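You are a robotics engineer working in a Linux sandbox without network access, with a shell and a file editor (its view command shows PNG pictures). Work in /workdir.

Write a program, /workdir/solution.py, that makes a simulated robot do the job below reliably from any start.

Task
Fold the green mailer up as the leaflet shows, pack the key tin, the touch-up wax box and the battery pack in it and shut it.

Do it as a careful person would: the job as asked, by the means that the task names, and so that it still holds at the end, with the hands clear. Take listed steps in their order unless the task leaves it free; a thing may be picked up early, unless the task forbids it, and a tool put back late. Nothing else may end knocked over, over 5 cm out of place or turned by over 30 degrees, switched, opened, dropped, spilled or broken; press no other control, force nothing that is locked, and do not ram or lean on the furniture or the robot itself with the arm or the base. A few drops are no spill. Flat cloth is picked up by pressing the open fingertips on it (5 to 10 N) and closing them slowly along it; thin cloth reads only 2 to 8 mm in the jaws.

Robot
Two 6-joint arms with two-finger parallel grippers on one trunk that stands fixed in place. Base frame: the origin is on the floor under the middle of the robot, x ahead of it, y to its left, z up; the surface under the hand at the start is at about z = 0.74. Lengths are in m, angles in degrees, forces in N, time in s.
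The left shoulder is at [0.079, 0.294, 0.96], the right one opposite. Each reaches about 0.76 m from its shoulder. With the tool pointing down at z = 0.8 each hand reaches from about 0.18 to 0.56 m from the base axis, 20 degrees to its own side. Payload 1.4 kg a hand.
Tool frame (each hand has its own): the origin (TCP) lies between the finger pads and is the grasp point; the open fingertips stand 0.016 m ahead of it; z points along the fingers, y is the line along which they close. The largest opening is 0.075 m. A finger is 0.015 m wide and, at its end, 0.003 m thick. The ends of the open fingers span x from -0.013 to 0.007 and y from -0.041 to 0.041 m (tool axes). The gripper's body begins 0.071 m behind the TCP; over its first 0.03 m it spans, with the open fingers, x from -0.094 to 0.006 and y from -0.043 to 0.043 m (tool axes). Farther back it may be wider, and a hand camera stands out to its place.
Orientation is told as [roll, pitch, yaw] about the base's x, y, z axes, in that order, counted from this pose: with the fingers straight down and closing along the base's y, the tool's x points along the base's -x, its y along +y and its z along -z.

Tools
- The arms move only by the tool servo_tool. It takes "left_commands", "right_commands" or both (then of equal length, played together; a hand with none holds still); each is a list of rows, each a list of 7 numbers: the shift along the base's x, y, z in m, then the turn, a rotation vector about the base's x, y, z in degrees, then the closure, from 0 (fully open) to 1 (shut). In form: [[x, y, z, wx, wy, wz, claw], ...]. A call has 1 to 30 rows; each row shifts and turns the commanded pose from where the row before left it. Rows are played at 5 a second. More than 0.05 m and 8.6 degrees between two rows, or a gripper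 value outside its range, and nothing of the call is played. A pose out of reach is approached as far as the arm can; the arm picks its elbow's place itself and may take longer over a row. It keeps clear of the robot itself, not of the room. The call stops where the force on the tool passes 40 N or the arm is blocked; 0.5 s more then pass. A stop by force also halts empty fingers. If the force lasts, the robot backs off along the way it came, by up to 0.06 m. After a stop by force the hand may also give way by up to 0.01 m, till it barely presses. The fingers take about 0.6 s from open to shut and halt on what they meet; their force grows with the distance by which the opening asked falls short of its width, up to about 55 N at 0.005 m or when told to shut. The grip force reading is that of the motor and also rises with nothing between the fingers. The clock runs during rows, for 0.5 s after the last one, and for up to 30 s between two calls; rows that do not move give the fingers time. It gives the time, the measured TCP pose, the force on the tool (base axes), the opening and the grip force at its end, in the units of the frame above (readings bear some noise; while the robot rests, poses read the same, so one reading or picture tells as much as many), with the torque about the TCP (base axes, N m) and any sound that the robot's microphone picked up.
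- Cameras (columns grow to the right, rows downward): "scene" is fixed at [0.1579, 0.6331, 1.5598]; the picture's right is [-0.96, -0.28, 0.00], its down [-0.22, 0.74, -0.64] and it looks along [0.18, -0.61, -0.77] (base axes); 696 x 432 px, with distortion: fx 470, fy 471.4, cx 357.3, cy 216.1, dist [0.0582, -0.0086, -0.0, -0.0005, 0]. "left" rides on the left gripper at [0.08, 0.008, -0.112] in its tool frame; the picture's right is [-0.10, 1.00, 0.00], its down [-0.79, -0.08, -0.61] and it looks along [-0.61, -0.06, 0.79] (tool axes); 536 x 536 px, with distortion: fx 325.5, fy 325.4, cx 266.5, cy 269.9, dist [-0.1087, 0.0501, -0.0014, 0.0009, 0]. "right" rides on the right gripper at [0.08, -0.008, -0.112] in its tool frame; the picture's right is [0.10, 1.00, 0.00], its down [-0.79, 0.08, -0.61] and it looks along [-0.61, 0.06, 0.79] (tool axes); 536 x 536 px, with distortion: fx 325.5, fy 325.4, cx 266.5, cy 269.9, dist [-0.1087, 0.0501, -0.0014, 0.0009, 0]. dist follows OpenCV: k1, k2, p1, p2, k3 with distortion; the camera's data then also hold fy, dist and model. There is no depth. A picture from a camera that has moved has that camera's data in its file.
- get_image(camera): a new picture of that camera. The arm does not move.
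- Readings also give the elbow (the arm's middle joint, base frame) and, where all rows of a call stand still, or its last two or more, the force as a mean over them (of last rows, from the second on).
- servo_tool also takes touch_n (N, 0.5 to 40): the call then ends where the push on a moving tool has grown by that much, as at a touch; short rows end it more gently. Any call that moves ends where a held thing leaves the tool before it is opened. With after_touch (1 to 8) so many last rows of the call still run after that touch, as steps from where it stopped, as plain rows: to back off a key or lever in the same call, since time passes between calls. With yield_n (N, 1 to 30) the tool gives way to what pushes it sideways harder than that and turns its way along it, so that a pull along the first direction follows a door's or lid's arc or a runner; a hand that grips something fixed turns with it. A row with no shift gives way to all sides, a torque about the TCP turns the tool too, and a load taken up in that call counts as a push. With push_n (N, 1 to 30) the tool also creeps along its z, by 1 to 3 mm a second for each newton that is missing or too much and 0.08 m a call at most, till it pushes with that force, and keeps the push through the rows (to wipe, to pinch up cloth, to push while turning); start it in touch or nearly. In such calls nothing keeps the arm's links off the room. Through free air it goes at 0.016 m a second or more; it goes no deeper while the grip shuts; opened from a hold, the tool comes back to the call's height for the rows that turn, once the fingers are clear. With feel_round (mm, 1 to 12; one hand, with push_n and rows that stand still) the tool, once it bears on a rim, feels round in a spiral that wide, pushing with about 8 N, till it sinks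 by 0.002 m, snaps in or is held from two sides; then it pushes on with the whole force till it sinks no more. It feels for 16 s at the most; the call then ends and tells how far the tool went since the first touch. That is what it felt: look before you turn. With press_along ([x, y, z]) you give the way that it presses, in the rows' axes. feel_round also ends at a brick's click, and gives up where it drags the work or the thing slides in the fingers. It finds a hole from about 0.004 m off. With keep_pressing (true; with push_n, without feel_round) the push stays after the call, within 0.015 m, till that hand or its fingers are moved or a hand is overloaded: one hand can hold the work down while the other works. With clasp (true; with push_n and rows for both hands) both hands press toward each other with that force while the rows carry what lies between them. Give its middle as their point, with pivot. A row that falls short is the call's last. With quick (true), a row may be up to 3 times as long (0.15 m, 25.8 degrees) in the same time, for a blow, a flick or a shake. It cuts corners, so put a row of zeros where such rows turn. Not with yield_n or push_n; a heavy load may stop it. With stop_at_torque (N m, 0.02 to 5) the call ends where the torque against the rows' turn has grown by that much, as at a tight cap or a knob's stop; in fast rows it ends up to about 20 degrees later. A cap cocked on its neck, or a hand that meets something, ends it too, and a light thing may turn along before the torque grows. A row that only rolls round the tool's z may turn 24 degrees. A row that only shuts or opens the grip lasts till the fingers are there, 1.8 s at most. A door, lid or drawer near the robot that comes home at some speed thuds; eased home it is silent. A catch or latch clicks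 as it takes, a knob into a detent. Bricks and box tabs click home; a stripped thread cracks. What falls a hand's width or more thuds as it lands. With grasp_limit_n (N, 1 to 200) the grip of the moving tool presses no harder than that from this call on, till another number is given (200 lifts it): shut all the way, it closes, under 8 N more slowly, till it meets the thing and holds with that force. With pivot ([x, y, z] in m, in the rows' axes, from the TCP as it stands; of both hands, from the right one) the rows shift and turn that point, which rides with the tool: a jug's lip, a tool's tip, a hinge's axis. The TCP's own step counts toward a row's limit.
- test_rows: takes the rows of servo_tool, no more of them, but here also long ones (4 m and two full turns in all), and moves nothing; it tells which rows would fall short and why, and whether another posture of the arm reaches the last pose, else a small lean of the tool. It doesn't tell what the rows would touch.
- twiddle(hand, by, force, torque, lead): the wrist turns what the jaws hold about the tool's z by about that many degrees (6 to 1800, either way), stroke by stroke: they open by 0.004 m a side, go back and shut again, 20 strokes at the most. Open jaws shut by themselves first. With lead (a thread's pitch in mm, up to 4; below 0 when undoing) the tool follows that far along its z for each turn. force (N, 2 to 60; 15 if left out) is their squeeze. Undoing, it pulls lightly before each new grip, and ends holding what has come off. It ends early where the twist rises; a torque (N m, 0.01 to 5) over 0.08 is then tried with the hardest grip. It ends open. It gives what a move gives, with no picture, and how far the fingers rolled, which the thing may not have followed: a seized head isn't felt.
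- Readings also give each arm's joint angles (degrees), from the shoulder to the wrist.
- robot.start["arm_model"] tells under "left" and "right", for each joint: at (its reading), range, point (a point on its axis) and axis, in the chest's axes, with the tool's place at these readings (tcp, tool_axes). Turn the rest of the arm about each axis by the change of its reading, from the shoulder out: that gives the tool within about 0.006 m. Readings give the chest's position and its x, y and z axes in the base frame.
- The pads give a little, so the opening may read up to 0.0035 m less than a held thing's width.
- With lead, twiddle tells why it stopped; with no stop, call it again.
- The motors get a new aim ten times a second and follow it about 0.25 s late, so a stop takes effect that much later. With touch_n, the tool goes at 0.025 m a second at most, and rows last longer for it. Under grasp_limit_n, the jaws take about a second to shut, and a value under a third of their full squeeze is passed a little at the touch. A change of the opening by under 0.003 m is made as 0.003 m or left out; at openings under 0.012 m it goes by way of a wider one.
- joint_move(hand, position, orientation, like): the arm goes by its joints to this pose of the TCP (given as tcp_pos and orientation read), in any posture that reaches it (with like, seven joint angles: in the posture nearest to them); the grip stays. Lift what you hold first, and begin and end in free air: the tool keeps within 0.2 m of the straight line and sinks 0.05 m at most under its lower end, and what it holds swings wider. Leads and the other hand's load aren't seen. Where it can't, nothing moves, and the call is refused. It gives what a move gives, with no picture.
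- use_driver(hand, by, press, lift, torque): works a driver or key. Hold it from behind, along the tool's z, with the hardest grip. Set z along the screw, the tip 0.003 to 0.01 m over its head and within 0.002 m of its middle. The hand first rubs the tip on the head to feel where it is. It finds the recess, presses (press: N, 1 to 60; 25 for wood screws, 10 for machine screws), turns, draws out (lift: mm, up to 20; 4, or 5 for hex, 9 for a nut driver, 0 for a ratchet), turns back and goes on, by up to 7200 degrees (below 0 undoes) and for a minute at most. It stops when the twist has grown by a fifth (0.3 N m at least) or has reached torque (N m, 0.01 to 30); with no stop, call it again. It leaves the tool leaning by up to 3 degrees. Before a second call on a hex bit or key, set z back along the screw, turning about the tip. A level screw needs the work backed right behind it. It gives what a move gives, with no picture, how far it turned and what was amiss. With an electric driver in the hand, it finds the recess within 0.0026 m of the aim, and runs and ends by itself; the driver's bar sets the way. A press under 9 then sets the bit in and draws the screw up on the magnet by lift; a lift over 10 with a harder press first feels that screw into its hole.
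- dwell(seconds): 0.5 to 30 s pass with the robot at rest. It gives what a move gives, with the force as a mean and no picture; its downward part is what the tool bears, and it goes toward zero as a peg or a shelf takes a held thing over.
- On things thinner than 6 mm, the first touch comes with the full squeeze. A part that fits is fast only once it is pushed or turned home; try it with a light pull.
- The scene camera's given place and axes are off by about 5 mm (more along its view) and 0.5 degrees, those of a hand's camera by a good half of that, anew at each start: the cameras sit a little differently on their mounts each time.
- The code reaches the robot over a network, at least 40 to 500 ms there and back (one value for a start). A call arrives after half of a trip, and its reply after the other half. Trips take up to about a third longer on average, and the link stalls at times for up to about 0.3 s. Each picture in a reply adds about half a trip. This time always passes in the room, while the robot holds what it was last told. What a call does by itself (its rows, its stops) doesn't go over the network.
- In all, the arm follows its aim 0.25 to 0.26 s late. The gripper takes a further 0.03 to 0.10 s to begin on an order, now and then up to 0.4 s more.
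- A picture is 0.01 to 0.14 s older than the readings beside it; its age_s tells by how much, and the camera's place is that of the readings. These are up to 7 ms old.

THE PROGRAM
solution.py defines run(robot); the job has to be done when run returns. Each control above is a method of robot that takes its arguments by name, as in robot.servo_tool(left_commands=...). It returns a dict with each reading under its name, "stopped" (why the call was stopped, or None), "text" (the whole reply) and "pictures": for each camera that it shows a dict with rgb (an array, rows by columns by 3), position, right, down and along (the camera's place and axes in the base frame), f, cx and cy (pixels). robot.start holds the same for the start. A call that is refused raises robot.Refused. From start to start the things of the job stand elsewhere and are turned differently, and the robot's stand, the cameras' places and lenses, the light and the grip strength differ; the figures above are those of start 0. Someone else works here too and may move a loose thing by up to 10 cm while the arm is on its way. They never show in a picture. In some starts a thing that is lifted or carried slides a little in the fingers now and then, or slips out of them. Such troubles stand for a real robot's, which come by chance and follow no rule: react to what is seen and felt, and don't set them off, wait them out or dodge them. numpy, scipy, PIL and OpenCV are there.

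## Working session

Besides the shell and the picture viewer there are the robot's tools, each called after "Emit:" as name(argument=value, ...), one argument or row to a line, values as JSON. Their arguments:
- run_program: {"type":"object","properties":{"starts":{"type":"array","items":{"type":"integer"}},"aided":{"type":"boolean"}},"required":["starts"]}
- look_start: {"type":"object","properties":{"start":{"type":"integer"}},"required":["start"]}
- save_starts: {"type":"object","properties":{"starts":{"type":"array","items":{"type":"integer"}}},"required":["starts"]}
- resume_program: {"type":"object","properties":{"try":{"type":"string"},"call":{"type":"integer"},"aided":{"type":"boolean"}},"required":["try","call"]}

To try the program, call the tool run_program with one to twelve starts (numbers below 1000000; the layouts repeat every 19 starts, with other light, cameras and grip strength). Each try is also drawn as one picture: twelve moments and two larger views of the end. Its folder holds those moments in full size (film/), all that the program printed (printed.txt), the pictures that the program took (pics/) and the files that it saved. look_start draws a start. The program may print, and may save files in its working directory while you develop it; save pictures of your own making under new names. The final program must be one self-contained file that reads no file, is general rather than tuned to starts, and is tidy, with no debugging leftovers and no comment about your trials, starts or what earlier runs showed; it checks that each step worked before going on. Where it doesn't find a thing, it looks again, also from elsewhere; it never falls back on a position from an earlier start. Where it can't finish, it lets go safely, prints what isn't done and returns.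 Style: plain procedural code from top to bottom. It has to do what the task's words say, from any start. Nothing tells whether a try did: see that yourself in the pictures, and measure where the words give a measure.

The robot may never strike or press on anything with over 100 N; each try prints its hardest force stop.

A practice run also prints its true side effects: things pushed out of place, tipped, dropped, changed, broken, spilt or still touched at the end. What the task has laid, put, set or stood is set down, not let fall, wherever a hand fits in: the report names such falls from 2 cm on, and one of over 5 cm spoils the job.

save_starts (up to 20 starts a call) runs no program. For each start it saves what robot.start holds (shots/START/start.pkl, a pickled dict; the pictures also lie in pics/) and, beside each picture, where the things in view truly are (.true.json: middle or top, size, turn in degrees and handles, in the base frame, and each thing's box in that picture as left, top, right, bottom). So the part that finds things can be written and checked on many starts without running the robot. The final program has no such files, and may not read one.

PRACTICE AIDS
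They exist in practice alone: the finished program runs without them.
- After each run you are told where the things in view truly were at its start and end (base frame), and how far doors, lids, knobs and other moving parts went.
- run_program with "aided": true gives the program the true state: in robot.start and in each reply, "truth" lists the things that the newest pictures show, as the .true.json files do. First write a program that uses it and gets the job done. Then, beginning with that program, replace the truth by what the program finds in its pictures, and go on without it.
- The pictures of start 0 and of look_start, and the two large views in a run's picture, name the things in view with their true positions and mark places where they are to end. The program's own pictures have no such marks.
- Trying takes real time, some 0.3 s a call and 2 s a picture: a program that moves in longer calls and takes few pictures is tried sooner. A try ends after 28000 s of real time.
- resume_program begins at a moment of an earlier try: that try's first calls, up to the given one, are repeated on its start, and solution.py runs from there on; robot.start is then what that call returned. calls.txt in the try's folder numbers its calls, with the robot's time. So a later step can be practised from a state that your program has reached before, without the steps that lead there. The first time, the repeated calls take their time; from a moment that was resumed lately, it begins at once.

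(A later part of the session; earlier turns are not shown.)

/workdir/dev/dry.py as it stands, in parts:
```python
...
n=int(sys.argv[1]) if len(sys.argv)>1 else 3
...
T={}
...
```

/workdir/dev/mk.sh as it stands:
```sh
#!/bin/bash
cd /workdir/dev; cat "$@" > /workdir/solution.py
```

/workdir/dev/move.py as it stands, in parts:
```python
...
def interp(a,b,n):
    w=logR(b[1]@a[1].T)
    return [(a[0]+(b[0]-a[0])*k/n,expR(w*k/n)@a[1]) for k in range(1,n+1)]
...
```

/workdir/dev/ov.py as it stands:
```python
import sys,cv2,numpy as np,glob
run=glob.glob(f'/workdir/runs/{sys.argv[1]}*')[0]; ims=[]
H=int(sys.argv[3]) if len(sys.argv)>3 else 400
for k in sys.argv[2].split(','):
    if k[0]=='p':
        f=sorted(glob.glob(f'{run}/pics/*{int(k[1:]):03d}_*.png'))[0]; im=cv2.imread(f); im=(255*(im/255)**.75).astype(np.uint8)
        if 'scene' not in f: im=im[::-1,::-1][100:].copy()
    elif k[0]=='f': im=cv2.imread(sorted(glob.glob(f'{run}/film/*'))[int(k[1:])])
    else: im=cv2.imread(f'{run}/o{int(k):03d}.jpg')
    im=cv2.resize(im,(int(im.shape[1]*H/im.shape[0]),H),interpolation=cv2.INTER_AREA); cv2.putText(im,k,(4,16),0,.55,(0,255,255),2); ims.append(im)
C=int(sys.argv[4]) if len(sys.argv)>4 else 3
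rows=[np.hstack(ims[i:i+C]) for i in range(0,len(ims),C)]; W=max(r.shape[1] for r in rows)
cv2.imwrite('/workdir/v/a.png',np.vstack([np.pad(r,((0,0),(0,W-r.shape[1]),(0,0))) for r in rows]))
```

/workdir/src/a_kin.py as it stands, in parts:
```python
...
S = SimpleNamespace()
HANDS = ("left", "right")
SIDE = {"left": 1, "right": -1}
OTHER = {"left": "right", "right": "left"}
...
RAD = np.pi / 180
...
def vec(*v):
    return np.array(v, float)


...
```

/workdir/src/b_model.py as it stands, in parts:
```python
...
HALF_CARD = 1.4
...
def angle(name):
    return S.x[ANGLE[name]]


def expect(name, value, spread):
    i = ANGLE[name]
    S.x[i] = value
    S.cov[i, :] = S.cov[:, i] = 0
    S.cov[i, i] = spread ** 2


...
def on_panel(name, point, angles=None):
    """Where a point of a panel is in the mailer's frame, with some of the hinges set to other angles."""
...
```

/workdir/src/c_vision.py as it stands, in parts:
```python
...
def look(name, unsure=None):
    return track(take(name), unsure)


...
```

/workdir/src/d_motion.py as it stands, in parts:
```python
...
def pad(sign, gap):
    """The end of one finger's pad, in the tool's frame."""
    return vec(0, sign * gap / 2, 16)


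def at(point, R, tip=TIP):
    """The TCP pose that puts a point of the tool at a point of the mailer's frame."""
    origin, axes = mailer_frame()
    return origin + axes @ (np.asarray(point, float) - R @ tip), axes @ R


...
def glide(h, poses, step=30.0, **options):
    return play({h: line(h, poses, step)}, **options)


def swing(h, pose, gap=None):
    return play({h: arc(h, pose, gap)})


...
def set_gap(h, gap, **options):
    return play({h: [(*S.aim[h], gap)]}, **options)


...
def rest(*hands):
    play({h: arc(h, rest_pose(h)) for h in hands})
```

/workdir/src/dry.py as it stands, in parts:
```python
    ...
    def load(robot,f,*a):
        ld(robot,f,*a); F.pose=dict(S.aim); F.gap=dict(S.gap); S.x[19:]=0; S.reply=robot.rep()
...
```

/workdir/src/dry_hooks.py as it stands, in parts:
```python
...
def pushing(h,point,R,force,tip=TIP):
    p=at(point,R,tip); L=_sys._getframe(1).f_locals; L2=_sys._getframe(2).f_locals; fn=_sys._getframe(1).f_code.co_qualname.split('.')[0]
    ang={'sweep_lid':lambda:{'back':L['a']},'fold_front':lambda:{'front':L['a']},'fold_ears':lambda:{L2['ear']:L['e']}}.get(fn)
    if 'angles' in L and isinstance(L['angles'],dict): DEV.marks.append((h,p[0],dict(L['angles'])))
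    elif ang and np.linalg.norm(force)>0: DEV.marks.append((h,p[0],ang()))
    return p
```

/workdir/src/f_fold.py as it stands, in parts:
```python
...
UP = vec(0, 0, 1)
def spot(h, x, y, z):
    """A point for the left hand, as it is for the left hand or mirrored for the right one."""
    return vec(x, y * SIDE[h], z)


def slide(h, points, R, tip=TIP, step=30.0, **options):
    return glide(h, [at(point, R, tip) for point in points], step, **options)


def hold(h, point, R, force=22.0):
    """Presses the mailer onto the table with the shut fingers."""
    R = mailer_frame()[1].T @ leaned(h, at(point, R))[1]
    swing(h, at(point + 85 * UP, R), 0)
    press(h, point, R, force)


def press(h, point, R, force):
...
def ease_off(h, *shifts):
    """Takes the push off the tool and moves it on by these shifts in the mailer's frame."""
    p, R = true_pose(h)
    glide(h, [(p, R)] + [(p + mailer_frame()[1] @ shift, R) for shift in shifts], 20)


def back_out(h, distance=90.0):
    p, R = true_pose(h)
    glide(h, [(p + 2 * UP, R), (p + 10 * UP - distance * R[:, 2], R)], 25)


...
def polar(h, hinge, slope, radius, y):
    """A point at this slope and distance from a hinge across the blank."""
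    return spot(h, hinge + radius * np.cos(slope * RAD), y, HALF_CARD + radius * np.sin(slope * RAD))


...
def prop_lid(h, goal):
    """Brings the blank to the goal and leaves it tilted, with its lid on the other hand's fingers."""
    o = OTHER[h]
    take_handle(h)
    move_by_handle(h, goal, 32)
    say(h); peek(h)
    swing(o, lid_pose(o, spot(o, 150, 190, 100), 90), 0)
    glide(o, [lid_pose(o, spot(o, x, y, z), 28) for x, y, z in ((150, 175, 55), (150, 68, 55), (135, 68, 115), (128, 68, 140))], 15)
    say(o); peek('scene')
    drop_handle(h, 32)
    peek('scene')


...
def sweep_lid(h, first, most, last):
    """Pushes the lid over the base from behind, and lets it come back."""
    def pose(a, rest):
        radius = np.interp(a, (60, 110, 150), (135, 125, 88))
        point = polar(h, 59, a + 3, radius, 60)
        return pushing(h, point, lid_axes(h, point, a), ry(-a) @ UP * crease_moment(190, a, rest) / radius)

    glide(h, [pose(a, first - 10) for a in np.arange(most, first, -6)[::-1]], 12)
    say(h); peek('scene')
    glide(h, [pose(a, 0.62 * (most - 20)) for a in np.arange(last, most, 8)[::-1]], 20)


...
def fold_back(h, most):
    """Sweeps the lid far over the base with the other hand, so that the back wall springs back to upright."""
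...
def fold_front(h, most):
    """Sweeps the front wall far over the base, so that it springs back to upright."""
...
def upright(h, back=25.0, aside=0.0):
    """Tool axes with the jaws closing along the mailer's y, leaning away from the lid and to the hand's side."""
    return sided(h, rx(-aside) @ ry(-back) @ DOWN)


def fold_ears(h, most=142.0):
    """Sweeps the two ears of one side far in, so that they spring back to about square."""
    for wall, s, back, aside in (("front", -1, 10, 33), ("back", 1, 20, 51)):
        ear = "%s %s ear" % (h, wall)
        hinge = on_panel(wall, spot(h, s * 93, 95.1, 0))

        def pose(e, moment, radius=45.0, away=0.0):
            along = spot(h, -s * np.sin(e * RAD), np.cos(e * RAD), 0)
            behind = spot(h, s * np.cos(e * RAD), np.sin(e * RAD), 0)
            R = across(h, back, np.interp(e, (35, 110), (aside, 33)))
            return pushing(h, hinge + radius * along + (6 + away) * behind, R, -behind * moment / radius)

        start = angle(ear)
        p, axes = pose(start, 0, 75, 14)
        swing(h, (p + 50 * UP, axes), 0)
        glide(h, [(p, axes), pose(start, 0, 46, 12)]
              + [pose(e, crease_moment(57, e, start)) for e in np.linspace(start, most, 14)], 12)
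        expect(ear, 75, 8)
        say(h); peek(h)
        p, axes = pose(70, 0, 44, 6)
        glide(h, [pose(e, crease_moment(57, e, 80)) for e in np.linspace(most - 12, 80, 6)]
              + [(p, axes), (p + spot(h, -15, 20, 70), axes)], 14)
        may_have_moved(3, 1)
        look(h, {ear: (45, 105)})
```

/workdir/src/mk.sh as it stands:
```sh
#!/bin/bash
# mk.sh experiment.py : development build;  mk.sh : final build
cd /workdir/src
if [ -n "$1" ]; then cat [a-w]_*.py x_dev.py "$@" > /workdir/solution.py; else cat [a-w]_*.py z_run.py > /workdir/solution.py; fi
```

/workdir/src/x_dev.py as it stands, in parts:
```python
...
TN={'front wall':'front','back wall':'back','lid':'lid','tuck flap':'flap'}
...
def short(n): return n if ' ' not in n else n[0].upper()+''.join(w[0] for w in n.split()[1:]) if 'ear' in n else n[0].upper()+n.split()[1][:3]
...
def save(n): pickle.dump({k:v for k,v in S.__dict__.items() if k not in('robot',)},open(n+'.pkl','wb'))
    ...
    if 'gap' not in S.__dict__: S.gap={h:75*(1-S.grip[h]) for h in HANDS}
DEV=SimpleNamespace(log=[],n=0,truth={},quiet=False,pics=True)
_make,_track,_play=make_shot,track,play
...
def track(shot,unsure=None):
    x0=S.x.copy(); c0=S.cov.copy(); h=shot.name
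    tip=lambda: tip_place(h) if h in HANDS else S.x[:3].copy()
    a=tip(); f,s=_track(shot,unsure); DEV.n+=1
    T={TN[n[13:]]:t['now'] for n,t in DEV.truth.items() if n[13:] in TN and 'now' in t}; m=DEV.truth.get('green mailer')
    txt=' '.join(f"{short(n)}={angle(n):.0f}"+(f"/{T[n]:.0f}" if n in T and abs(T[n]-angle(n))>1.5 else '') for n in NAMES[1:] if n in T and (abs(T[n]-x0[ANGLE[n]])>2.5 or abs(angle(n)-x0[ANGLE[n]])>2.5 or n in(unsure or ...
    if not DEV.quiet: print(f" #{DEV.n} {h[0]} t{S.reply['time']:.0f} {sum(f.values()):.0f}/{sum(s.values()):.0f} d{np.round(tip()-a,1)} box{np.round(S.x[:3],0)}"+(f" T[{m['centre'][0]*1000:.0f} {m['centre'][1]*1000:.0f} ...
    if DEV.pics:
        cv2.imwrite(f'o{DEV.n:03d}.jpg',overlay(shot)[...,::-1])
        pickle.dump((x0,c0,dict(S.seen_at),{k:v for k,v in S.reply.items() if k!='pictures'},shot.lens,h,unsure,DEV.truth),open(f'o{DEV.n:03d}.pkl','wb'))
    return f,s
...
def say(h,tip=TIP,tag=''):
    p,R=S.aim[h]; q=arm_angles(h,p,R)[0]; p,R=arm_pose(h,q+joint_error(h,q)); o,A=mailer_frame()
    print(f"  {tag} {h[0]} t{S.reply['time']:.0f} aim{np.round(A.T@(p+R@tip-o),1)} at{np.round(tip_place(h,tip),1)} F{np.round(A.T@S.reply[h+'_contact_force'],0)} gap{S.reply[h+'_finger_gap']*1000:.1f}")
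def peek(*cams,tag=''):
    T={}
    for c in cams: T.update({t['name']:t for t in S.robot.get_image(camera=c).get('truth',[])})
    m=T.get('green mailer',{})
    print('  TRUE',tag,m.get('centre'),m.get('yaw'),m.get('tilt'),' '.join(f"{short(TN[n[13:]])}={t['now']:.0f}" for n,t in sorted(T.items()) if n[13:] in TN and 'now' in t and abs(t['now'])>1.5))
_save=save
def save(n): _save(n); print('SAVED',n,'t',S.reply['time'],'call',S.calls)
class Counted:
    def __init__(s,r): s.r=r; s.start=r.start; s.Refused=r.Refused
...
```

View /workdir/v/a.png

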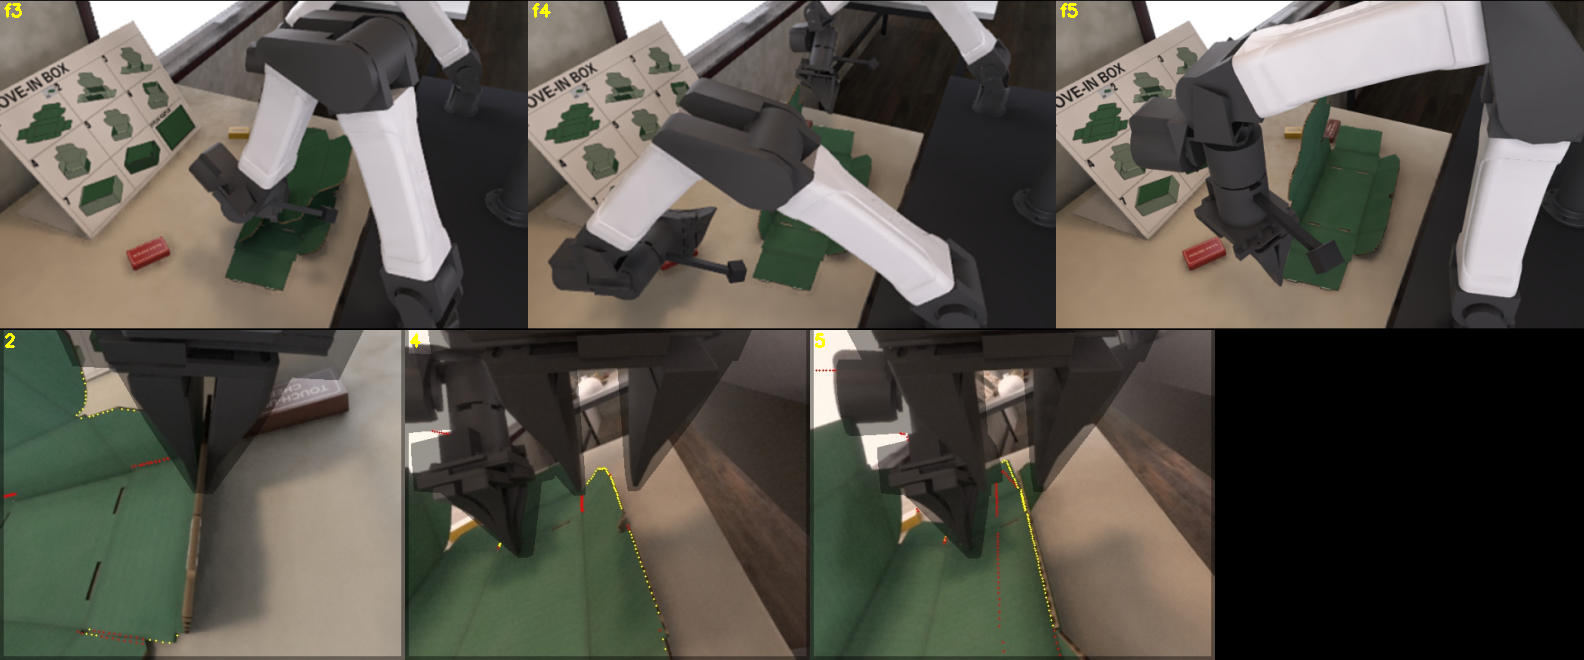

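```bash
cd /workdir/src; python3 - <<'E'
s=open('f_fold.py').read()
s=s.replace("""radius = np.interp(a, (60, 110, 150), (135, 125, 88))
        point = polar(h, 59, a + 3, radius, 60)""","""radius = np.interp(a, (60, 105, 125, 140), (135, 120, 95, 66))
        point = polar(h, 59, a + np.interp(a, (120, 140), (3, -4)), radius, 60)""")
s=s.replace("""    swing(h, at(point + 85 * UP, R), 0)
    press(h, point, R, force)
""","""    swing(h, at(point + vec(-30, 0, 95), R), 0)
    glide(h, [at(point + vec(-14, 0, 40), R)])
    press(h, point, R, force)
""")
s=s.replace("glide(h, [pose(a, first - 10) for a in np.arange(most, first, -6)[::-1]], 12)","glide(h, [pose(a, first - 10) for a in np.arange(most, first, -5)[::-1]], 12)")
s=s.replace("start = angle(ear)\n","start = min(angle(ear), 0)\n")
s+='''

def roll_side(h):
    """Raises a side wall, turns its inner half over the ears and pinches the two halves together."""
    o = OTHER[h]

    def pose(outer, inner, roll, gap, force):
        angles = {h + " outer": outer, h + " top": inner / 2, h + " inner": inner / 2}
        point = on_panel(h + " inner", spot(h, 0, 215, -HALF_CARD), angles)
        push = spot(h, 0, -np.sin((outer + inner) * RAD), np.cos((outer + inner) * RAD)) * force[0] - spot(h, 0, force[1], 0)
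        return (*pushing(h, point, upright(h, 22, roll), push, pad(-SIDE[h], gap)), gap)

    hold(o, spot(o, 0, 55, 0), upright(o, 23, 22), 25)
    R = upright(h, 22, 48)
    swing(h, at(spot(h, 0, 240, 70), R), 0)
    slide(h, [spot(h, 0, 238, 12), spot(h, 0, 222, 14)], R, step=15)
    glide(h, [pose(*row) for row in (
        (4, 44, 48, 0, (1, 0)), (15, 48, 45, 0, (2, 0)), (30, 52, 42, 0, (2, 0)), (45, 55, 40, 0, (3, 0)),
        (60, 58, 38, 30, (3, 0)), (75, 60, 36, 70, (3, 0)), (90, 62, 34, 75, (5, 0)))], 9)
    say(h); peek(h, o); save('r1')
    glide(h, [pose(*row) for row in (
        (90, 76, 26, 64, (6, 2)), (90, 90, 16, 57, (7, 5)), (90, 100, 8, 55, (7, 8)), (90, 112, 0, 52, (7, 10)))], 5)
    say(h); peek(h, o); save('r2')
    glide(h, [pose(*row) for row in (
        (90, 124, 0, 48, (7, 12)), (90, 136, 0, 42, (6, 12)), (90, 148, 0, 34, (5, 10)), (90, 160, 0, 25, (4, 8)),
        (90, 172, 0, 15, (2, 5)))], 4)
    say(h); peek(h, o); save('r3')
    set_gap(h, 0, grasp_limit_n=200)
    say(h); peek(h, o); save('r4')
    set_gap(h, 40)
    ease_off(h, vec(-20, 0, 90))
    peek(h, o)
    back_out(o)
'''
open('f_fold.py','w').write(s)
s=open('x_dev.py').read()
s=s.replace("    if DEV.pics:\n        cv2.imwrite","    if DEV.cheat:\n        for n,v in T.items(): expect(n,v,1.5)\n    if DEV.pics:\n        cv2.imwrite")
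s=s.replace("quiet=False,pics=True)","quiet=False,pics=True,cheat=False)")
s=s.replace("    m=T.get('green mailer',{})\n","    m=T.get('green mailer',{})\n    if DEV.cheat and tag=='set':\n        for n,t in T.items():\n            if n[13:] in TN and 'now' in t: expect(TN[n[13:]],t['now'],1.5)\n")
open('x_dev.py','w').write(s)
E
cat > e6.py <<'E'
def run(robot):
    load(robot,'035_start3/e',75); expect('back',50,5); expect('front',35,3); expect('right top',2,2); expect('right inner',33,4)
    h='right'; o='left'; DEV.cheat=True
    fold_back(h,148); save('f')
    if angle('back')<70 or angle('lid')>12 or abs(S.x[0]-365)>30: return
    fold_front(o,150); rest(*HANDS); peek('scene',tag='set'); look('scene'); save('g')
    if angle('front')<70 or abs(S.x[0]-365)>30: return
    for h in HANDS:
        hold(OTHER[h],spot(h,0,-40,0),upright(OTHER[h],25,10)); fold_ears(h); back_out(OTHER[h]); rest(*HANDS); peek('scene',tag='set'); look('scene'); save(h)
    if getattr(DEV,'dry',0): roll_side('right')
E
./mk.sh e6.py; python3 dry.py 3 -c
```

```text
3 dry ok 148 56
   fold_back>sweep_lid[glide(h, [pose(a, first - 10) for ] l.body/Lwin:2
   fold_back>sweep_lid[glide(h, [pose(a, 0.62 * (most - 2] l.body/Lwin:3
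   >fold_front[hold(o, spot(o, 20, 55, 0), across] r.wrist/flap:0
   fold_front>back_out[glide(h, [(p + 2 * UP, R), (p + 10] r.wrist/flap:0
   >roll_side[hold(o, spot(o, 0, 55, 0), upright] l.body/Lfe:6
   >roll_side[glide(h, [pose(*row) for row in (] r.wrist/flap:4
   >roll_side[set_gap(h, 0, grasp_limit_n=200)] r.wrist/flap:4
   >roll_side[set_gap(h, 40)] r.wrist/flap:4
   roll_side>ease_off[glide(h, [(p, R)] + [(p + mailer_f] r.wrist/flap:4
   roll_side>back_out[glide(h, [(p + 2 * UP, R), (p + 10] l.body/Lfe:7
```

Emit:
resume_program(
  try="035_start3",
  call=75,
  aided=true,
)

```text
start 3: the program ran to its end; ended at 268 s after 68 calls; force stops 0; side effects: none; picture: runs/037_start3/film.png
truly, at the start (base frame, m): green mailer middle [0.325, -0.006, 0.741], turned -79.0 degrees; key tin middle [0.537, 0.262, 0.748], turned -125.0 degrees; green mailer inside top [0.329, -0.005, 0.743], turned -79.0 degrees; touch-up wax box middle [0.478, -0.2, 0.748], turned 99.0 degrees; battery pack middle [0.559, -0.153, 0.749], turned -157.0 degrees; green mailer left back ear middle [0.39, 0.13, 0.741], turned to 0.0 degrees (shut 90.0, open 0.0); green mailer left wall top middle [0.294, 0.156, 0.741], turned to 0.0 degrees (shut 90.0, open 0.0); green mailer left inner wall middle [0.287, 0.19, 0.741], turned to 0.0 degrees (shut 90.0, open 0.0); green mailer left outer wall middle [0.3, 0.122, 0.741], turned to -0.0 degrees (shut 90.0, open 0.0); green mailer left lid wing middle [0.481, 0.136, 0.741], turned to 0.0 degrees (shut 90.0, open 0.0); green mailer left front ear middle [0.215, 0.096, 0.741], turned to -0.0 degrees (shut 90.0, open 0.0); green mailer back wall middle [0.414, 0.011, 0.741], turned to -0.0 degrees (shut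 90.0, open 0.0); green mailer lid middle [0.501, 0.028, 0.741], turned to -0.0 degrees (shut 90.0, open 0.0); green mailer front wall middle [0.236, -0.023, 0.741], turned to 0.0 degrees (shut 90.0, open 0.0); green mailer tuck flap middle [0.585, 0.044, 0.741], turned to -0.0 degrees (shut 90.0, open 0.0); green mailer right back ear middle [0.435, -0.108, 0.741], turned to 0.0 degrees (shut 90.0, open 0.0)
truly, at the end (base frame, m): green mailer middle [0.368, 0.02, 0.741], turned -83.0 degrees; key tin middle [0.537, 0.262, 0.748], turned -125.0 degrees; green mailer inside top [0.372, 0.021, 0.743], turned -83.0 degrees; touch-up wax box middle [0.478, -0.2, 0.748], turned 99.0 degrees; green mailer left inner wall middle [0.345, 0.218, 0.742], turned to 0.1 degrees (shut 90.0, open 0.0); green mailer right inner wall middle [0.39, -0.173, 0.758], turned to 32.0 degrees (shut 90.0, open 0.0); green mailer left wall top middle [0.349, 0.184, 0.742], turned to 0.1 degrees (shut 90.0, open 0.0); green mailer left lid wing middle [0.465, 0.143, 0.851], turned to 1.8 degrees (shut 90.0, open 0.0); green mailer right wall top middle [0.387, -0.143, 0.742], turned to 0.3 degrees (shut 90.0, open 0.0); green mailer left outer wall middle [0.353, 0.15, 0.742], turned to 0.0 degrees (shut 90.0, open 0.0); green mailer left front ear middle [0.314, 0.115, 0.778], turned to 78.9 degrees (shut 90.0, open 0.0); green mailer left back ear middle [0.408, 0.127, 0.78], turned to 75.1 degrees (shut 90.0, open 0.0); green mailer right front ear middle [0.337, -0.083, 0.778], turned to 79.9 degrees (shut 90.0, open 0.0); green mailer right outer wall middle [0.383, -0.109, 0.742], turned to 0.0 degrees (shut 90.0, open 0.0); green mailer right lid wing middle [0.491, -0.077, 0.851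], turned to 0.0 degrees (shut 90.0, open 0.0); green mailer right back ear middle [0.431, -0.074, 0.78], turned to 76.6 degrees (shut 90.0, open 0.0)
truly, parts that move: green mailer left back ear turns from 90 (shut) to 0 (open) degrees: 0 at the start, -11 to 145.1 on the way, 75.1 at the end; green mailer left wall top turns from 90 (shut) to 0 (open) degrees: 0 at the start, 0 to 0.1 on the way, 0.1 at the end; green mailer left inner wall turns from 90 (shut) to 0 (open) degrees: 0 at the start, 0 to 0.1 on the way, 0.1 at the end; green mailer left outer wall turns from 90 (shut) to 0 (open) degrees: -0 at the start, -0 to 0.3 on the way, 0 at the end; green mailer left lid wing turns from 90 (shut) to 0 (open) degrees: 0 at the start, 0 to 10.5 on the way, 1.8 at the end; green mailer left front ear turns from 90 (shut) to 0 (open) degrees: -0 at the start, -53.3 to 151.6 on the way, 78.9 at the end; green mailer back wall turns from 90 (shut) to 0 (open) degrees: -0 at the start, -0 to 142.3 on the way, 60.6 at the end; green mailer lid turns from 90 (shut) to 0 (open) degrees: -0 at the start, -2.3 to 27.4 on the way, 8 at the end
 25.] gap2.8
  TRUE  [0.366, 0.018, 0.742] -82.0 0 back=54 Lwin=3 Rinn=62
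   l t155 aim[-13.9  70.1  23.1] at[-10.   58.7  42.8] F[3. 1. 9.] gap0.0
  TRUE  [0.365, 0.018, 0.741] -82.0 0 back=142 Lbe=-11 Lwin=2 lid=27 Rbe=-11 Rinn=62
 #2 r t159 25/86 d[ 3.  -1.7  2.3] box[367.   4.   6.] T[365 18 8] back=83/76 lid=6/11 Rtop=20/-1 Rinn=45/62
 #3 s t168 132/191 d[0.1 7.5 0.9] box[367.  11.   7.] T[366 20 7] 
SAVED f t 168.2 call 95
   r t175 aim[-18.4 -83.  -20.7] at[  9.6 -59.3  -0.6] F[-0. -1. 28.] gap0.0
 #4 l t178 62/110 d[-1.2 -1.7  0.5] box[368.  12.   7.] T[366 20 7] 
   l t185 aim[-13.1  62.2  18.5] at[-4.9 47.2 32.3] F[-6.  3. 21.] gap29.8
  TRUE  [0.368, 0.021, 0.741] -83.0 0 back=75 front=154 Lfe=-53 Lwin=2 lid=10 Rfe=-53
 #5 l t190 70/185 d[-5.3 -1.8  0.6] box[373.  12.   5.] T[368 21 7] front=106/80 Lfe=0/-24 Rfe=0/-24
  TRUE set [0.368, 0.021, 0.741] -83.0 0 Lfe=-24 Lwin=2 Rfe=-24 Rinn=32
 #6 s t195 77/114 d[-2.9 -0.3  0.5] box[370.  12.   6.] T[368 21 7] 
SAVED g t 195.1 call 109
   r t202 aim[-33.3 -65.  -16.6] at[ -7.8 -44.9   0.4] F[-4. -1. 28.] gap0.0
   l t210 aim[-43.4  58.   34.5] at[-42.   58.3  35.4] F[-2.  3.  2.] gap0.0
  TRUE  [0.368, 0.021, 0.741] -83.0 0 back=75 front=78 Lfe=152 lid=10 Rfe=-24
 #7 l t214 125/255 d[ 1.9 -1.1  2.3] box[371.  12.   6.] T[368 21 7] front=79 Lfe=80
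   l t221 aim[49.4 53.6 45.7] at[48.7 54.3 44.9] F[-3.  3.  2.] gap0.0
  TRUE  [0.368, 0.021, 0.741] -83.0 0 back=61 front=77 Lbe=145 Lfe=79 Lwin=2 lid=8 Rfe=-24
 #8 l t225 117/265 d[-1.1  1.5  0.3] box[372.  11.   6.] T[368 21 7] back=74/61 Lbe=72/75
  TRUE set [0.368, 0.021, 0.741] -83.0 0 Lbe=75 Lfe=79 Lwin=2 Rfe=-24 Rinn=32
 #9 s t230 87/128 d[-1.7  1.1  0.2] box[370.  12.   6.] T[368 21 7] 
SAVED left t 230.5 call 126
   l t237 aim[-28.7  68.7 -14.8] at[-5.3 46.3  0.6] F[-2. -0. 25.] gap0.0
   r t246 aim[-47.4 -58.2  33.1] at[-45.5 -58.9  35.3] F[2. 0. 1.] gap0.0
  TRUE  [0.368, 0.021, 0.741] -83.0 0 back=61 front=74 Lbe=75 Lfe=79 lid=8 Rfe=154 Rinn=32
 #10 r t250 137/215 d[ 1.  -0.6 -2.7] box[367.  11.   5.] T[368 20 7] front=75/73 Rfe=80
   r t257 aim[ 57.3 -54.9  42.4] at[ 55.  -56.8  42.9] F[-5. -3.  2.] gap0.0
  TRUE  [0.368, 0.02, 0.741] -83.0 0 back=60 front=73 Lbe=75 Lfe=79 lid=8 Rbe=148 Rfe=80
 #11 r t261 229/316 d[-1.7  0.4 -0.5] box[368.  11.   5.] T[368 20 7] Rbe=76
  TRUE set [0.368, 0.02, 0.741] -83.0 0 Lbe=75 Lfe=79 Lwin=2 Rbe=77 Rfe=80 Rinn=32
 #12 s t267 39/99 d[0.3 1.1 0.2] box[368.  12.   5.] T[368 20 7] 
SAVED right t 266.9 call 143
```

```bash
cd /workdir/src; cat > e7.py <<'E'
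def run(robot):
    load(robot,'037_start3/right',143); DEV.cheat=True
    expect('back',60,2); expect('front',73,2)
    roll_side('right'); rest(*HANDS); peek('scene',tag='set'); look('scene'); save('a')
E
python3 - <<'E'
s=open('x_dev.py').read()
s=s.replace("def save(n): _save(n); print('SAVED',n,'t',S.reply['time'],'call',S.calls)","def save(n): _save(n); print('SAVED',n,S.calls)")
open('x_dev.py','w').write(s)
E
./mk.sh e7.py; python3 dry.py 3 -c
```

```text
3 dry ok 29 14
   >roll_side[hold(o, spot(o, 0, 55, 0), upright] l.body/Lfe:7
```

Emit:
resume_program(
  try="037_start3",
  call=143,
  aided=true,
)

```text
start 3: the program ran to its end; ended at 304 s after 25 calls; force stops 0; side effects: none; picture: runs/038_start3/film.png
truly, at the start (base frame, m): green mailer middle [0.325, -0.006, 0.741], turned -79.0 degrees; key tin middle [0.537, 0.262, 0.748], turned -125.0 degrees; green mailer inside top [0.329, -0.005, 0.743], turned -79.0 degrees; touch-up wax box middle [0.478, -0.2, 0.748], turned 99.0 degrees; battery pack middle [0.559, -0.153, 0.749], turned -157.0 degrees; green mailer left back ear middle [0.39, 0.13, 0.741], turned to 0.0 degrees (shut 90.0, open 0.0); green mailer left wall top middle [0.294, 0.156, 0.741], turned to 0.0 degrees (shut 90.0, open 0.0); green mailer left inner wall middle [0.287, 0.19, 0.741], turned to 0.0 degrees (shut 90.0, open 0.0); green mailer left outer wall middle [0.3, 0.122, 0.741], turned to -0.0 degrees (shut 90.0, open 0.0); green mailer left lid wing middle [0.481, 0.136, 0.741], turned to 0.0 degrees (shut 90.0, open 0.0); green mailer left front ear middle [0.215, 0.096, 0.741], turned to -0.0 degrees (shut 90.0, open 0.0); green mailer back wall middle [0.414, 0.011, 0.741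], turned to -0.0 degrees (shut 90.0, open 0.0); green mailer lid middle [0.501, 0.028, 0.741], turned to -0.0 degrees (shut 90.0, open 0.0); green mailer front wall middle [0.236, -0.023, 0.741], turned to 0.0 degrees (shut 90.0, open 0.0); green mailer tuck flap middle [0.585, 0.044, 0.741], turned to -0.0 degrees (shut 90.0, open 0.0); green mailer right back ear middle [0.435, -0.108, 0.741], turned to 0.0 degrees (shut 90.0, open 0.0)
truly, at the end (base frame, m): green mailer middle [0.368, 0.021, 0.741], turned -83.0 degrees; key tin middle [0.537, 0.262, 0.748], turned -125.0 degrees; green mailer inside top [0.372, 0.021, 0.743], turned -83.0 degrees; touch-up wax box middle [0.478, -0.2, 0.748], turned 99.0 degrees; green mailer left inner wall middle [0.345, 0.219, 0.742], turned to 0.1 degrees (shut 90.0, open 0.0); green mailer right inner wall middle [0.39, -0.171, 0.765], turned to 32.0 degrees (shut 90.0, open 0.0); green mailer left wall top middle [0.349, 0.185, 0.742], turned to 0.1 degrees (shut 90.0, open 0.0); green mailer left lid wing middle [0.465, 0.143, 0.851], turned to 1.8 degrees (shut 90.0, open 0.0); green mailer right wall top middle [0.386, -0.143, 0.746], turned to -0.1 degrees (shut 90.0, open 0.0); green mailer left front ear middle [0.31, 0.121, 0.777], turned to 64.2 degrees (shut 90.0, open 0.0); green mailer left outer wall middle [0.353, 0.15, 0.742], turned to 0.0 degrees (shut 90.0, open 0.0); green mailer left back ear middle [0.407, 0.128, 0.78], turned to 75.0 degrees (shut 90.0, open 0.0); green mailer right front ear middle [0.335, -0.089, 0.777], turned to 65.8 degrees (shut 90.0, open 0.0); green mailer right outer wall middle [0.382, -0.108, 0.744], turned to 4.2 degrees (shut 90.0, open 0.0); green mailer right lid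 wing middle [0.49, -0.076, 0.851], turned to 0.0 degrees (shut 90.0, open 0.0); green mailer right back ear middle [0.43, -0.074, 0.78], turned to 76.5 degrees (shut 90.0, open 0.0)
truly, parts that move: green mailer left back ear turns from 90 (shut) to 0 (open) degrees: 0 at the start, -11 to 145.1 on the way, 75 at the end; green mailer left wall top turns from 90 (shut) to 0 (open) degrees: 0 at the start, 0 to 0.1 on the way, 0.1 at the end; green mailer left inner wall turns from 90 (shut) to 0 (open) degrees: 0 at the start, 0 to 0.1 on the way, 0.1 at the end; green mailer left outer wall turns from 90 (shut) to 0 (open) degrees: -0 at the start, -0 to 0.3 on the way, 0 at the end; green mailer left lid wing turns from 90 (shut) to 0 (open) degrees: 0 at the start, 0 to 10.5 on the way, 1.8 at the end; green mailer left front ear turns from 90 (shut) to 0 (open) degrees: -0 at the start, -53.3 to 151.6 on the way, 64.2 at the end; green mailer back wall turns from 90 (shut) to 0 (open) degrees: -0 at the start, -0 to 142.3 on the way, 60.6 at the end; green mailer lid turns from 90 (shut) to 0 (open) degrees: -0 at the start, -2.3 to 27.4 on the way, 8 at the end
   l t274 aim[-36.5  95.2 -22.9] at[-6.5 62.  -1.9] F[-3.  2. 25.] gap0.0
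   r t284 aim[ -5.7 -87.8  67. ] at[ -7.7 -88.8  67.8] F[-1. -2.  2.] gap72.8
  TRUE  [0.368, 0.02, 0.741] -84.0 0 back=61 front=73 Lbe=75 Lfe=71 Rbe=76 Rfe=80 Rinn=32 Rout=4
SAVED r1 151
   r t288 aim[ -1.9 -56.6  50.9] at[ -2.  -55.4  52.8] F[-3. -3.  0.] gap53.0
  TRUE  [0.368, 0.02, 0.741] -84.0 0 back=61 front=73 Lbe=75 Lfe=71 Rbe=76 Rfe=80 Rout=4
SAVED r2 154
   r t292 aim[  2.3 -81.5  20.5] at[ -0.3 -80.2  19.9] F[ 3.  3. -1.] gap15.2
  TRUE  [0.368, 0.02, 0.741] -84.0 0 back=61 front=73 Lbe=75 Lfe=71 Rbe=76 Rfe=74 Rinn=32 Rout=4
SAVED r3 157
   r t294 aim[  2.3 -81.5  20.5] at[  0.1 -80.1  20.5] F[-2. -0. -0.] gap0.0
  TRUE  [0.368, 0.02, 0.741] -84.0 0 back=61 front=73 Lbe=75 Lfe=71 Rbe=76 Rfe=74 Rinn=32 Rout=4
SAVED r4 160
  TRUE  [0.368, 0.02, 0.741] -84.0 0 back=61 front=73 Lbe=75 Lfe=71 Rbe=76 Rfe=66 Rout=4
  TRUE set [0.368, 0.021, 0.741] -83.0 0 Lbe=75 Lfe=64 Lwin=2 Rfe=66 Rinn=32 Rout=4
 #1 s t303 49/103 d[0.1 0.6 0.2] box[368.  12.   6.] T[368 21 7] 
SAVED a 168
```

```bash
cd /workdir; ls runs/038*/film runs/038*/pics | grep png | tr '\n' ' '; python3 dev/ov.py 038 f2,f3,f4,f5,f6,f7 330 3
```

```text
00_117s.png 01_136s.png 02_145s.png 03_162s.png 04_185s.png 05_210s.png 06_221s.png 07_250s.png 08_267s.png 09_300s.png 10_304s.png 11_304s.png 180_scene.png 188_right.png 189_left.png 191_right.png 192_left.png 194_right.png 195_left.png 197_right.png 198_left.png 201_right.png 202_left.png 206_scene.png 207_scene.png 
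```

View /workdir/v/a.png

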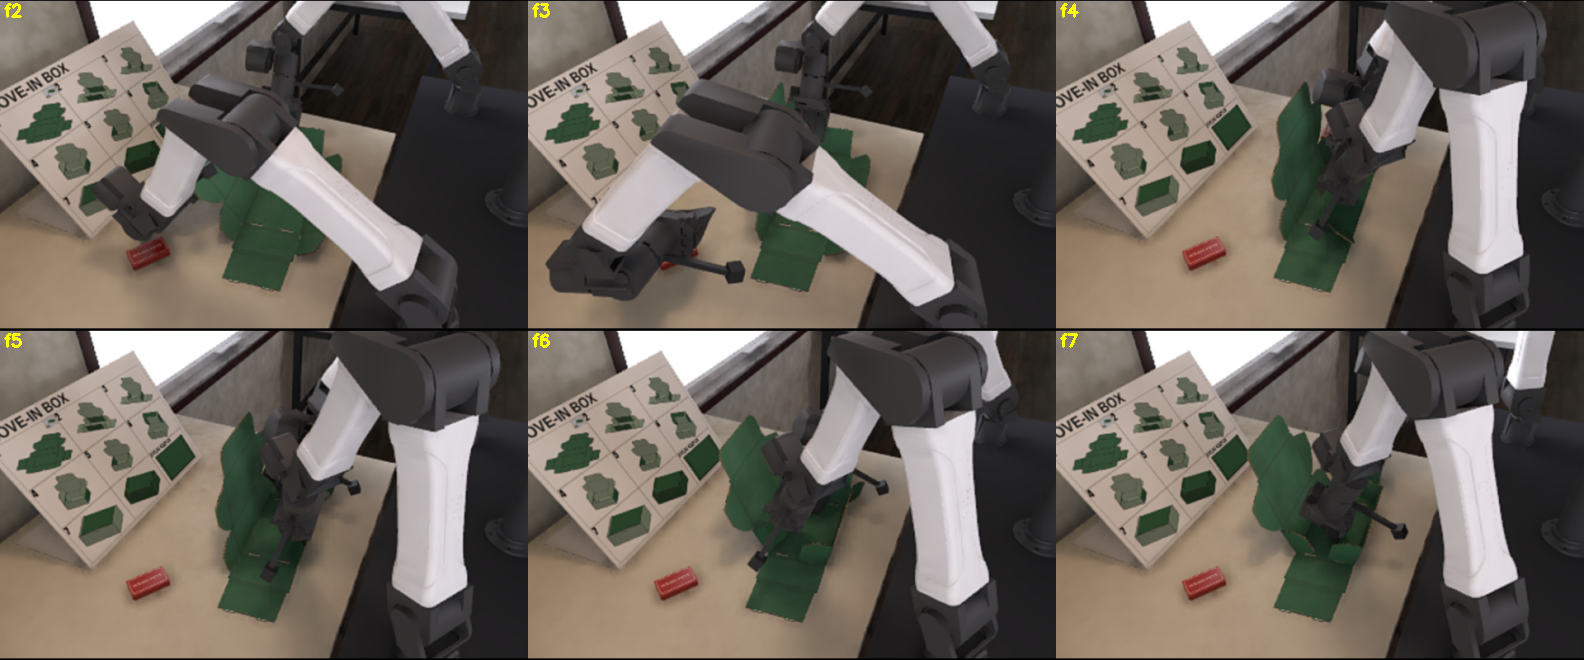

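```bash
cd /workdir/src; python3 - <<'E'
s=open('f_fold.py').read()
s=s.replace("""    glide(h, [pose(*row) for row in (
        (4, 44, 48, 0, (1, 0)), (15, 48, 45, 0, (2, 0)), (30, 52, 42, 0, (2, 0)), (45, 55, 40, 0, (3, 0)),
        (60, 58, 38, 30, (3, 0)), (75, 60, 36, 70, (3, 0)), (90, 62, 34, 75, (5, 0)))], 9)
""","""    say(h); peek(h)
    for row in (
        (4, 44, 48, 0, (1, 0)), (15, 48, 45, 0, (2, 0)), (30, 52, 42, 0, (2, 0)), (45, 55, 40, 0, (3, 0)),
        (60, 58, 38, 30, (3, 0)), (75, 60, 36, 70, (3, 0)), (90, 62, 34, 75, (5, 0))):
        glide(h, [pose(*row)], 9); say(h); peek(h)
        if row[0]==45: return
""")
open('f_fold.py','w').write(s)
s=open('x_dev.py').read()
s=s.replace("""    print('  TRUE',tag,m.get('centre'),m.get('yaw'),m.get('tilt'),' '.join(f"{short(TN[n[13:]])}={t['now']:.0f}" for n,t in sorted(T.items()) if n[13:] in TN and 'now' in t and abs(t['now'])>1.5))""",
"""    now={short(TN[n[13:]]):t['now'] for n,t in sorted(T.items()) if n[13:] in TN and 'now' in t}
    if m: now.update(x=m['centre'][0]*1000,y=m['centre'][1]*1000,yaw=m['yaw']+90,tilt=m['tilt'])
    new={k:v for k,v in now.items() if abs(v-DEV.last.get(k,0))>1.5}; DEV.last.update(new)
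    print('  TRUE',tag,' '.join(f"{k}={v:.0f}" for k,v in new.items()))""")
s=s.replace("cheat=False)","cheat=False,last={})")
open('x_dev.py','w').write(s)
E
cat > e7.py <<'E'
def run(robot):
    load(robot,'037_start3/right',143); DEV.cheat=True
    expect('back',60,2); expect('front',73,2)
    roll_side('right')
E
./mk.sh e7.py; python3 dry.py 3 -c
```

```text
3 dry ok 16 10
   >roll_side[hold(o, spot(o, 0, 55, 0), upright] l.body/Lfe:7
```

Emit:
resume_program(
  try="037_start3",
  call=143,
  aided=true,
)

```text
start 3: the program ran to its end; ended at 286 s after 14 calls; force stops 0; side effects: kit box is still touched; picture: runs/039_start3/film.png
truly, at the start (base frame, m): green mailer middle [0.325, -0.006, 0.741], turned -79.0 degrees; key tin middle [0.537, 0.262, 0.748], turned -125.0 degrees; green mailer inside top [0.329, -0.005, 0.743], turned -79.0 degrees; touch-up wax box middle [0.478, -0.2, 0.748], turned 99.0 degrees; battery pack middle [0.559, -0.153, 0.749], turned -157.0 degrees; green mailer left back ear middle [0.39, 0.13, 0.741], turned to 0.0 degrees (shut 90.0, open 0.0); green mailer left wall top middle [0.294, 0.156, 0.741], turned to 0.0 degrees (shut 90.0, open 0.0); green mailer left inner wall middle [0.287, 0.19, 0.741], turned to 0.0 degrees (shut 90.0, open 0.0); green mailer left outer wall middle [0.3, 0.122, 0.741], turned to -0.0 degrees (shut 90.0, open 0.0); green mailer left lid wing middle [0.481, 0.136, 0.741], turned to 0.0 degrees (shut 90.0, open 0.0); green mailer left front ear middle [0.215, 0.096, 0.741], turned to -0.0 degrees (shut 90.0, open 0.0); green mailer back wall middle [0.414, 0.011, 0.741], turned to -0.0 degrees (shut 90.0, open 0.0); green mailer lid middle [0.501, 0.028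, 0.741], turned to -0.0 degrees (shut 90.0, open 0.0); green mailer front wall middle [0.236, -0.023, 0.741], turned to 0.0 degrees (shut 90.0, open 0.0); green mailer tuck flap middle [0.585, 0.044, 0.741], turned to -0.0 degrees (shut 90.0, open 0.0); green mailer right back ear middle [0.435, -0.108, 0.741], turned to 0.0 degrees (shut 90.0, open 0.0)
truly, at the end (base frame, m): green mailer middle [0.368, 0.02, 0.741], turned -83.0 degrees; key tin middle [0.537, 0.262, 0.748], turned -125.0 degrees; green mailer inside top [0.372, 0.021, 0.743], turned -83.0 degrees; touch-up wax box middle [0.478, -0.2, 0.748], turned 99.0 degrees; battery pack middle [0.559, -0.153, 0.749], turned -157.0 degrees; green mailer left front ear middle [0.313, 0.118, 0.778], turned to 70.2 degrees (shut 90.0, open 0.0); green mailer left outer wall middle [0.353, 0.149, 0.741], turned to 0.0 degrees (shut 90.0, open 0.0); green mailer left back ear middle [0.408, 0.127, 0.78], turned to 75.0 degrees (shut 90.0, open 0.0); green mailer front wall middle [0.301, 0.013, 0.771], turned to 73.2 degrees (shut 90.0, open 0.0); green mailer right front ear middle [0.337, -0.083, 0.778], turned to 79.9 degrees (shut 90.0, open 0.0); green mailer right inner wall middle [0.39, -0.172, 0.764], turned to 32.0 degrees (shut 90.0, open 0.0); green mailer left wall top middle [0.349, 0.184, 0.742], turned to 0.1 degrees (shut 90.0, open 0.0); green mailer right back ear middle [0.431, -0.074, 0.78], turned to 76.5 degrees (shut 90.0, open 0.0); green mailer back wall middle [0.442, 0.029, 0.769], turned to 60.7 degrees (shut 90.0, open 0.0); green mailer right wall top middle [0.387, -0.143, 0.746], turned to -0.1 degrees (shut 90.0, open 0.0); green mailer right outer wall middle [0.383, -0.109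, 0.744], turned to 3.6 degrees (shut 90.0, open 0.0)
truly, parts that move: green mailer left back ear turns from 90 (shut) to 0 (open) degrees: 0 at the start, 0 to 75.1 on the way, 75 at the end; green mailer left wall top turns from 90 (shut) to 0 (open) degrees: 0 at the start, 0 to 0.1 on the way, 0.1 at the end; green mailer left inner wall turns from 90 (shut) to 0 (open) degrees: 0 at the start, 0 to 0.1 on the way, 0.1 at the end; green mailer left outer wall turns from 90 (shut) to 0 (open) degrees: -0 at the start, -0 to -0 on the way, 0 at the end; green mailer left lid wing turns from 90 (shut) to 0 (open) degrees: 0 at the start, 0 to 1.8 on the way, 1.8 at the end; green mailer left front ear turns from 90 (shut) to 0 (open) degrees: -0 at the start, -0 to 78.9 on the way, 70.2 at the end; green mailer back wall turns from 90 (shut) to 0 (open) degrees: -0 at the start, -0 to 60.7 on the way, 60.7 at the end; green mailer lid turns from 90 (shut) to 0 (open) degrees: -0 at the start, -0 to 8 on the way, 8 at the end
   l t274 aim[-36.5  95.2 -22.9] at[-7.2 61.5 -1.2] F[-1.  3. 25.] gap0.0
   r t278 aim[   0. -222.   14.] at[  -1.9 -221.    14.1] F[ 3. -2. -3.] gap0.0
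  TRUE  back=61 front=73 Lbe=75 Lfe=70 Rbe=76 Rfe=80 Rinn=32 x=368 y=20 yaw=6
   r t280 aim[  -0.2 -198.    44.4] at[  -0.9 -198.1   44.3] F[ 1. -2. -3.] gap0.0
  TRUE  Rinn=43 Rout=5 Rtop=5
   r t282 aim[  -0.8 -183.6   66.1] at[  -1.4 -186.1   64.7] F[ 3. -1. -4.] gap0.0
  TRUE  Rinn=50 Rout=12 Rtop=8
   r t284 aim[  -1.  -161.3   87.1] at[  -1.3 -163.2   86.5] F[ 0. -1. -3.] gap0.0
  TRUE  Rinn=60 Rout=21 Rtop=10
   r t286 aim[  -2.  -134.1  101. ] at[  -3.3 -133.   101.7] F[ 2. -0. -2.] gap0.0
  TRUE  Rinn=32 Rout=4 Rtop=-0
```

```bash
cd /workdir/src; python3 - <<'E'
s=open('f_fold.py').read()
a=s.index('def roll_side(h):')
s=s[:a]+'''def roll_side(h):
    """Raises a side wall, turns its inner half over the ears and pinches the two halves together."""
    o = OTHER[h]

    def pose(y, z, roll, gap, inward=0.0, up=0.0):
        return (*pushing(h, spot(h, 0, y, z), upright(h, 22, roll), spot(h, 0, -inward, up), pad(-SIDE[h], gap)), gap)

    hold(o, spot(o, 0, 45, 0), upright(o, 23, 18), 25)
    swing(h, pose(242, 70, 45, 0)[:2], 0)
    glide(h, [pose(240, 12, 45, 0), pose(190, 9, 45, 0)], 15)
    for row in ((178, 11, 45, 0, 2, 0), (172, 28, 45, 0, 3, 3), (160, 48, 42, 0, 4, 3), (146, 61, 38, 25, 5, 2),
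                (125, 73, 35, 52, 6, 1), (92, 78, 35, 52, 6, 0), (57, 76, 30, 51, 8, -1)):
        glide(h, [pose(*row)], 7); say(h); peek(h)
    save('r1')
    glide(h, [pose(*row) for row in ((52, 66, 18, 52, 9, -3), (53, 49, 0, 48, 9, -3))], 5)
    say(h); peek(h, o); save('r2')
    glide(h, [pose(*row) for row in ((62, 33, 0, 39, 9, -2), (77, 22, 0, 24, 7, -1), (86, 18, 0, 15, 4, 0))], 4)
    say(h); peek(h, o); save('r3')
    set_gap(h, 0, grasp_limit_n=200)
    say(h); peek(h, o); save('r4')
'''
open('f_fold.py','w').write(s)
E
./mk.sh e7.py; python3 dry.py 3 -c
```

```text
3 dry ok 26 16
   >roll_side[hold(o, spot(o, 0, 45, 0), upright] l.body/Lfe:5
```

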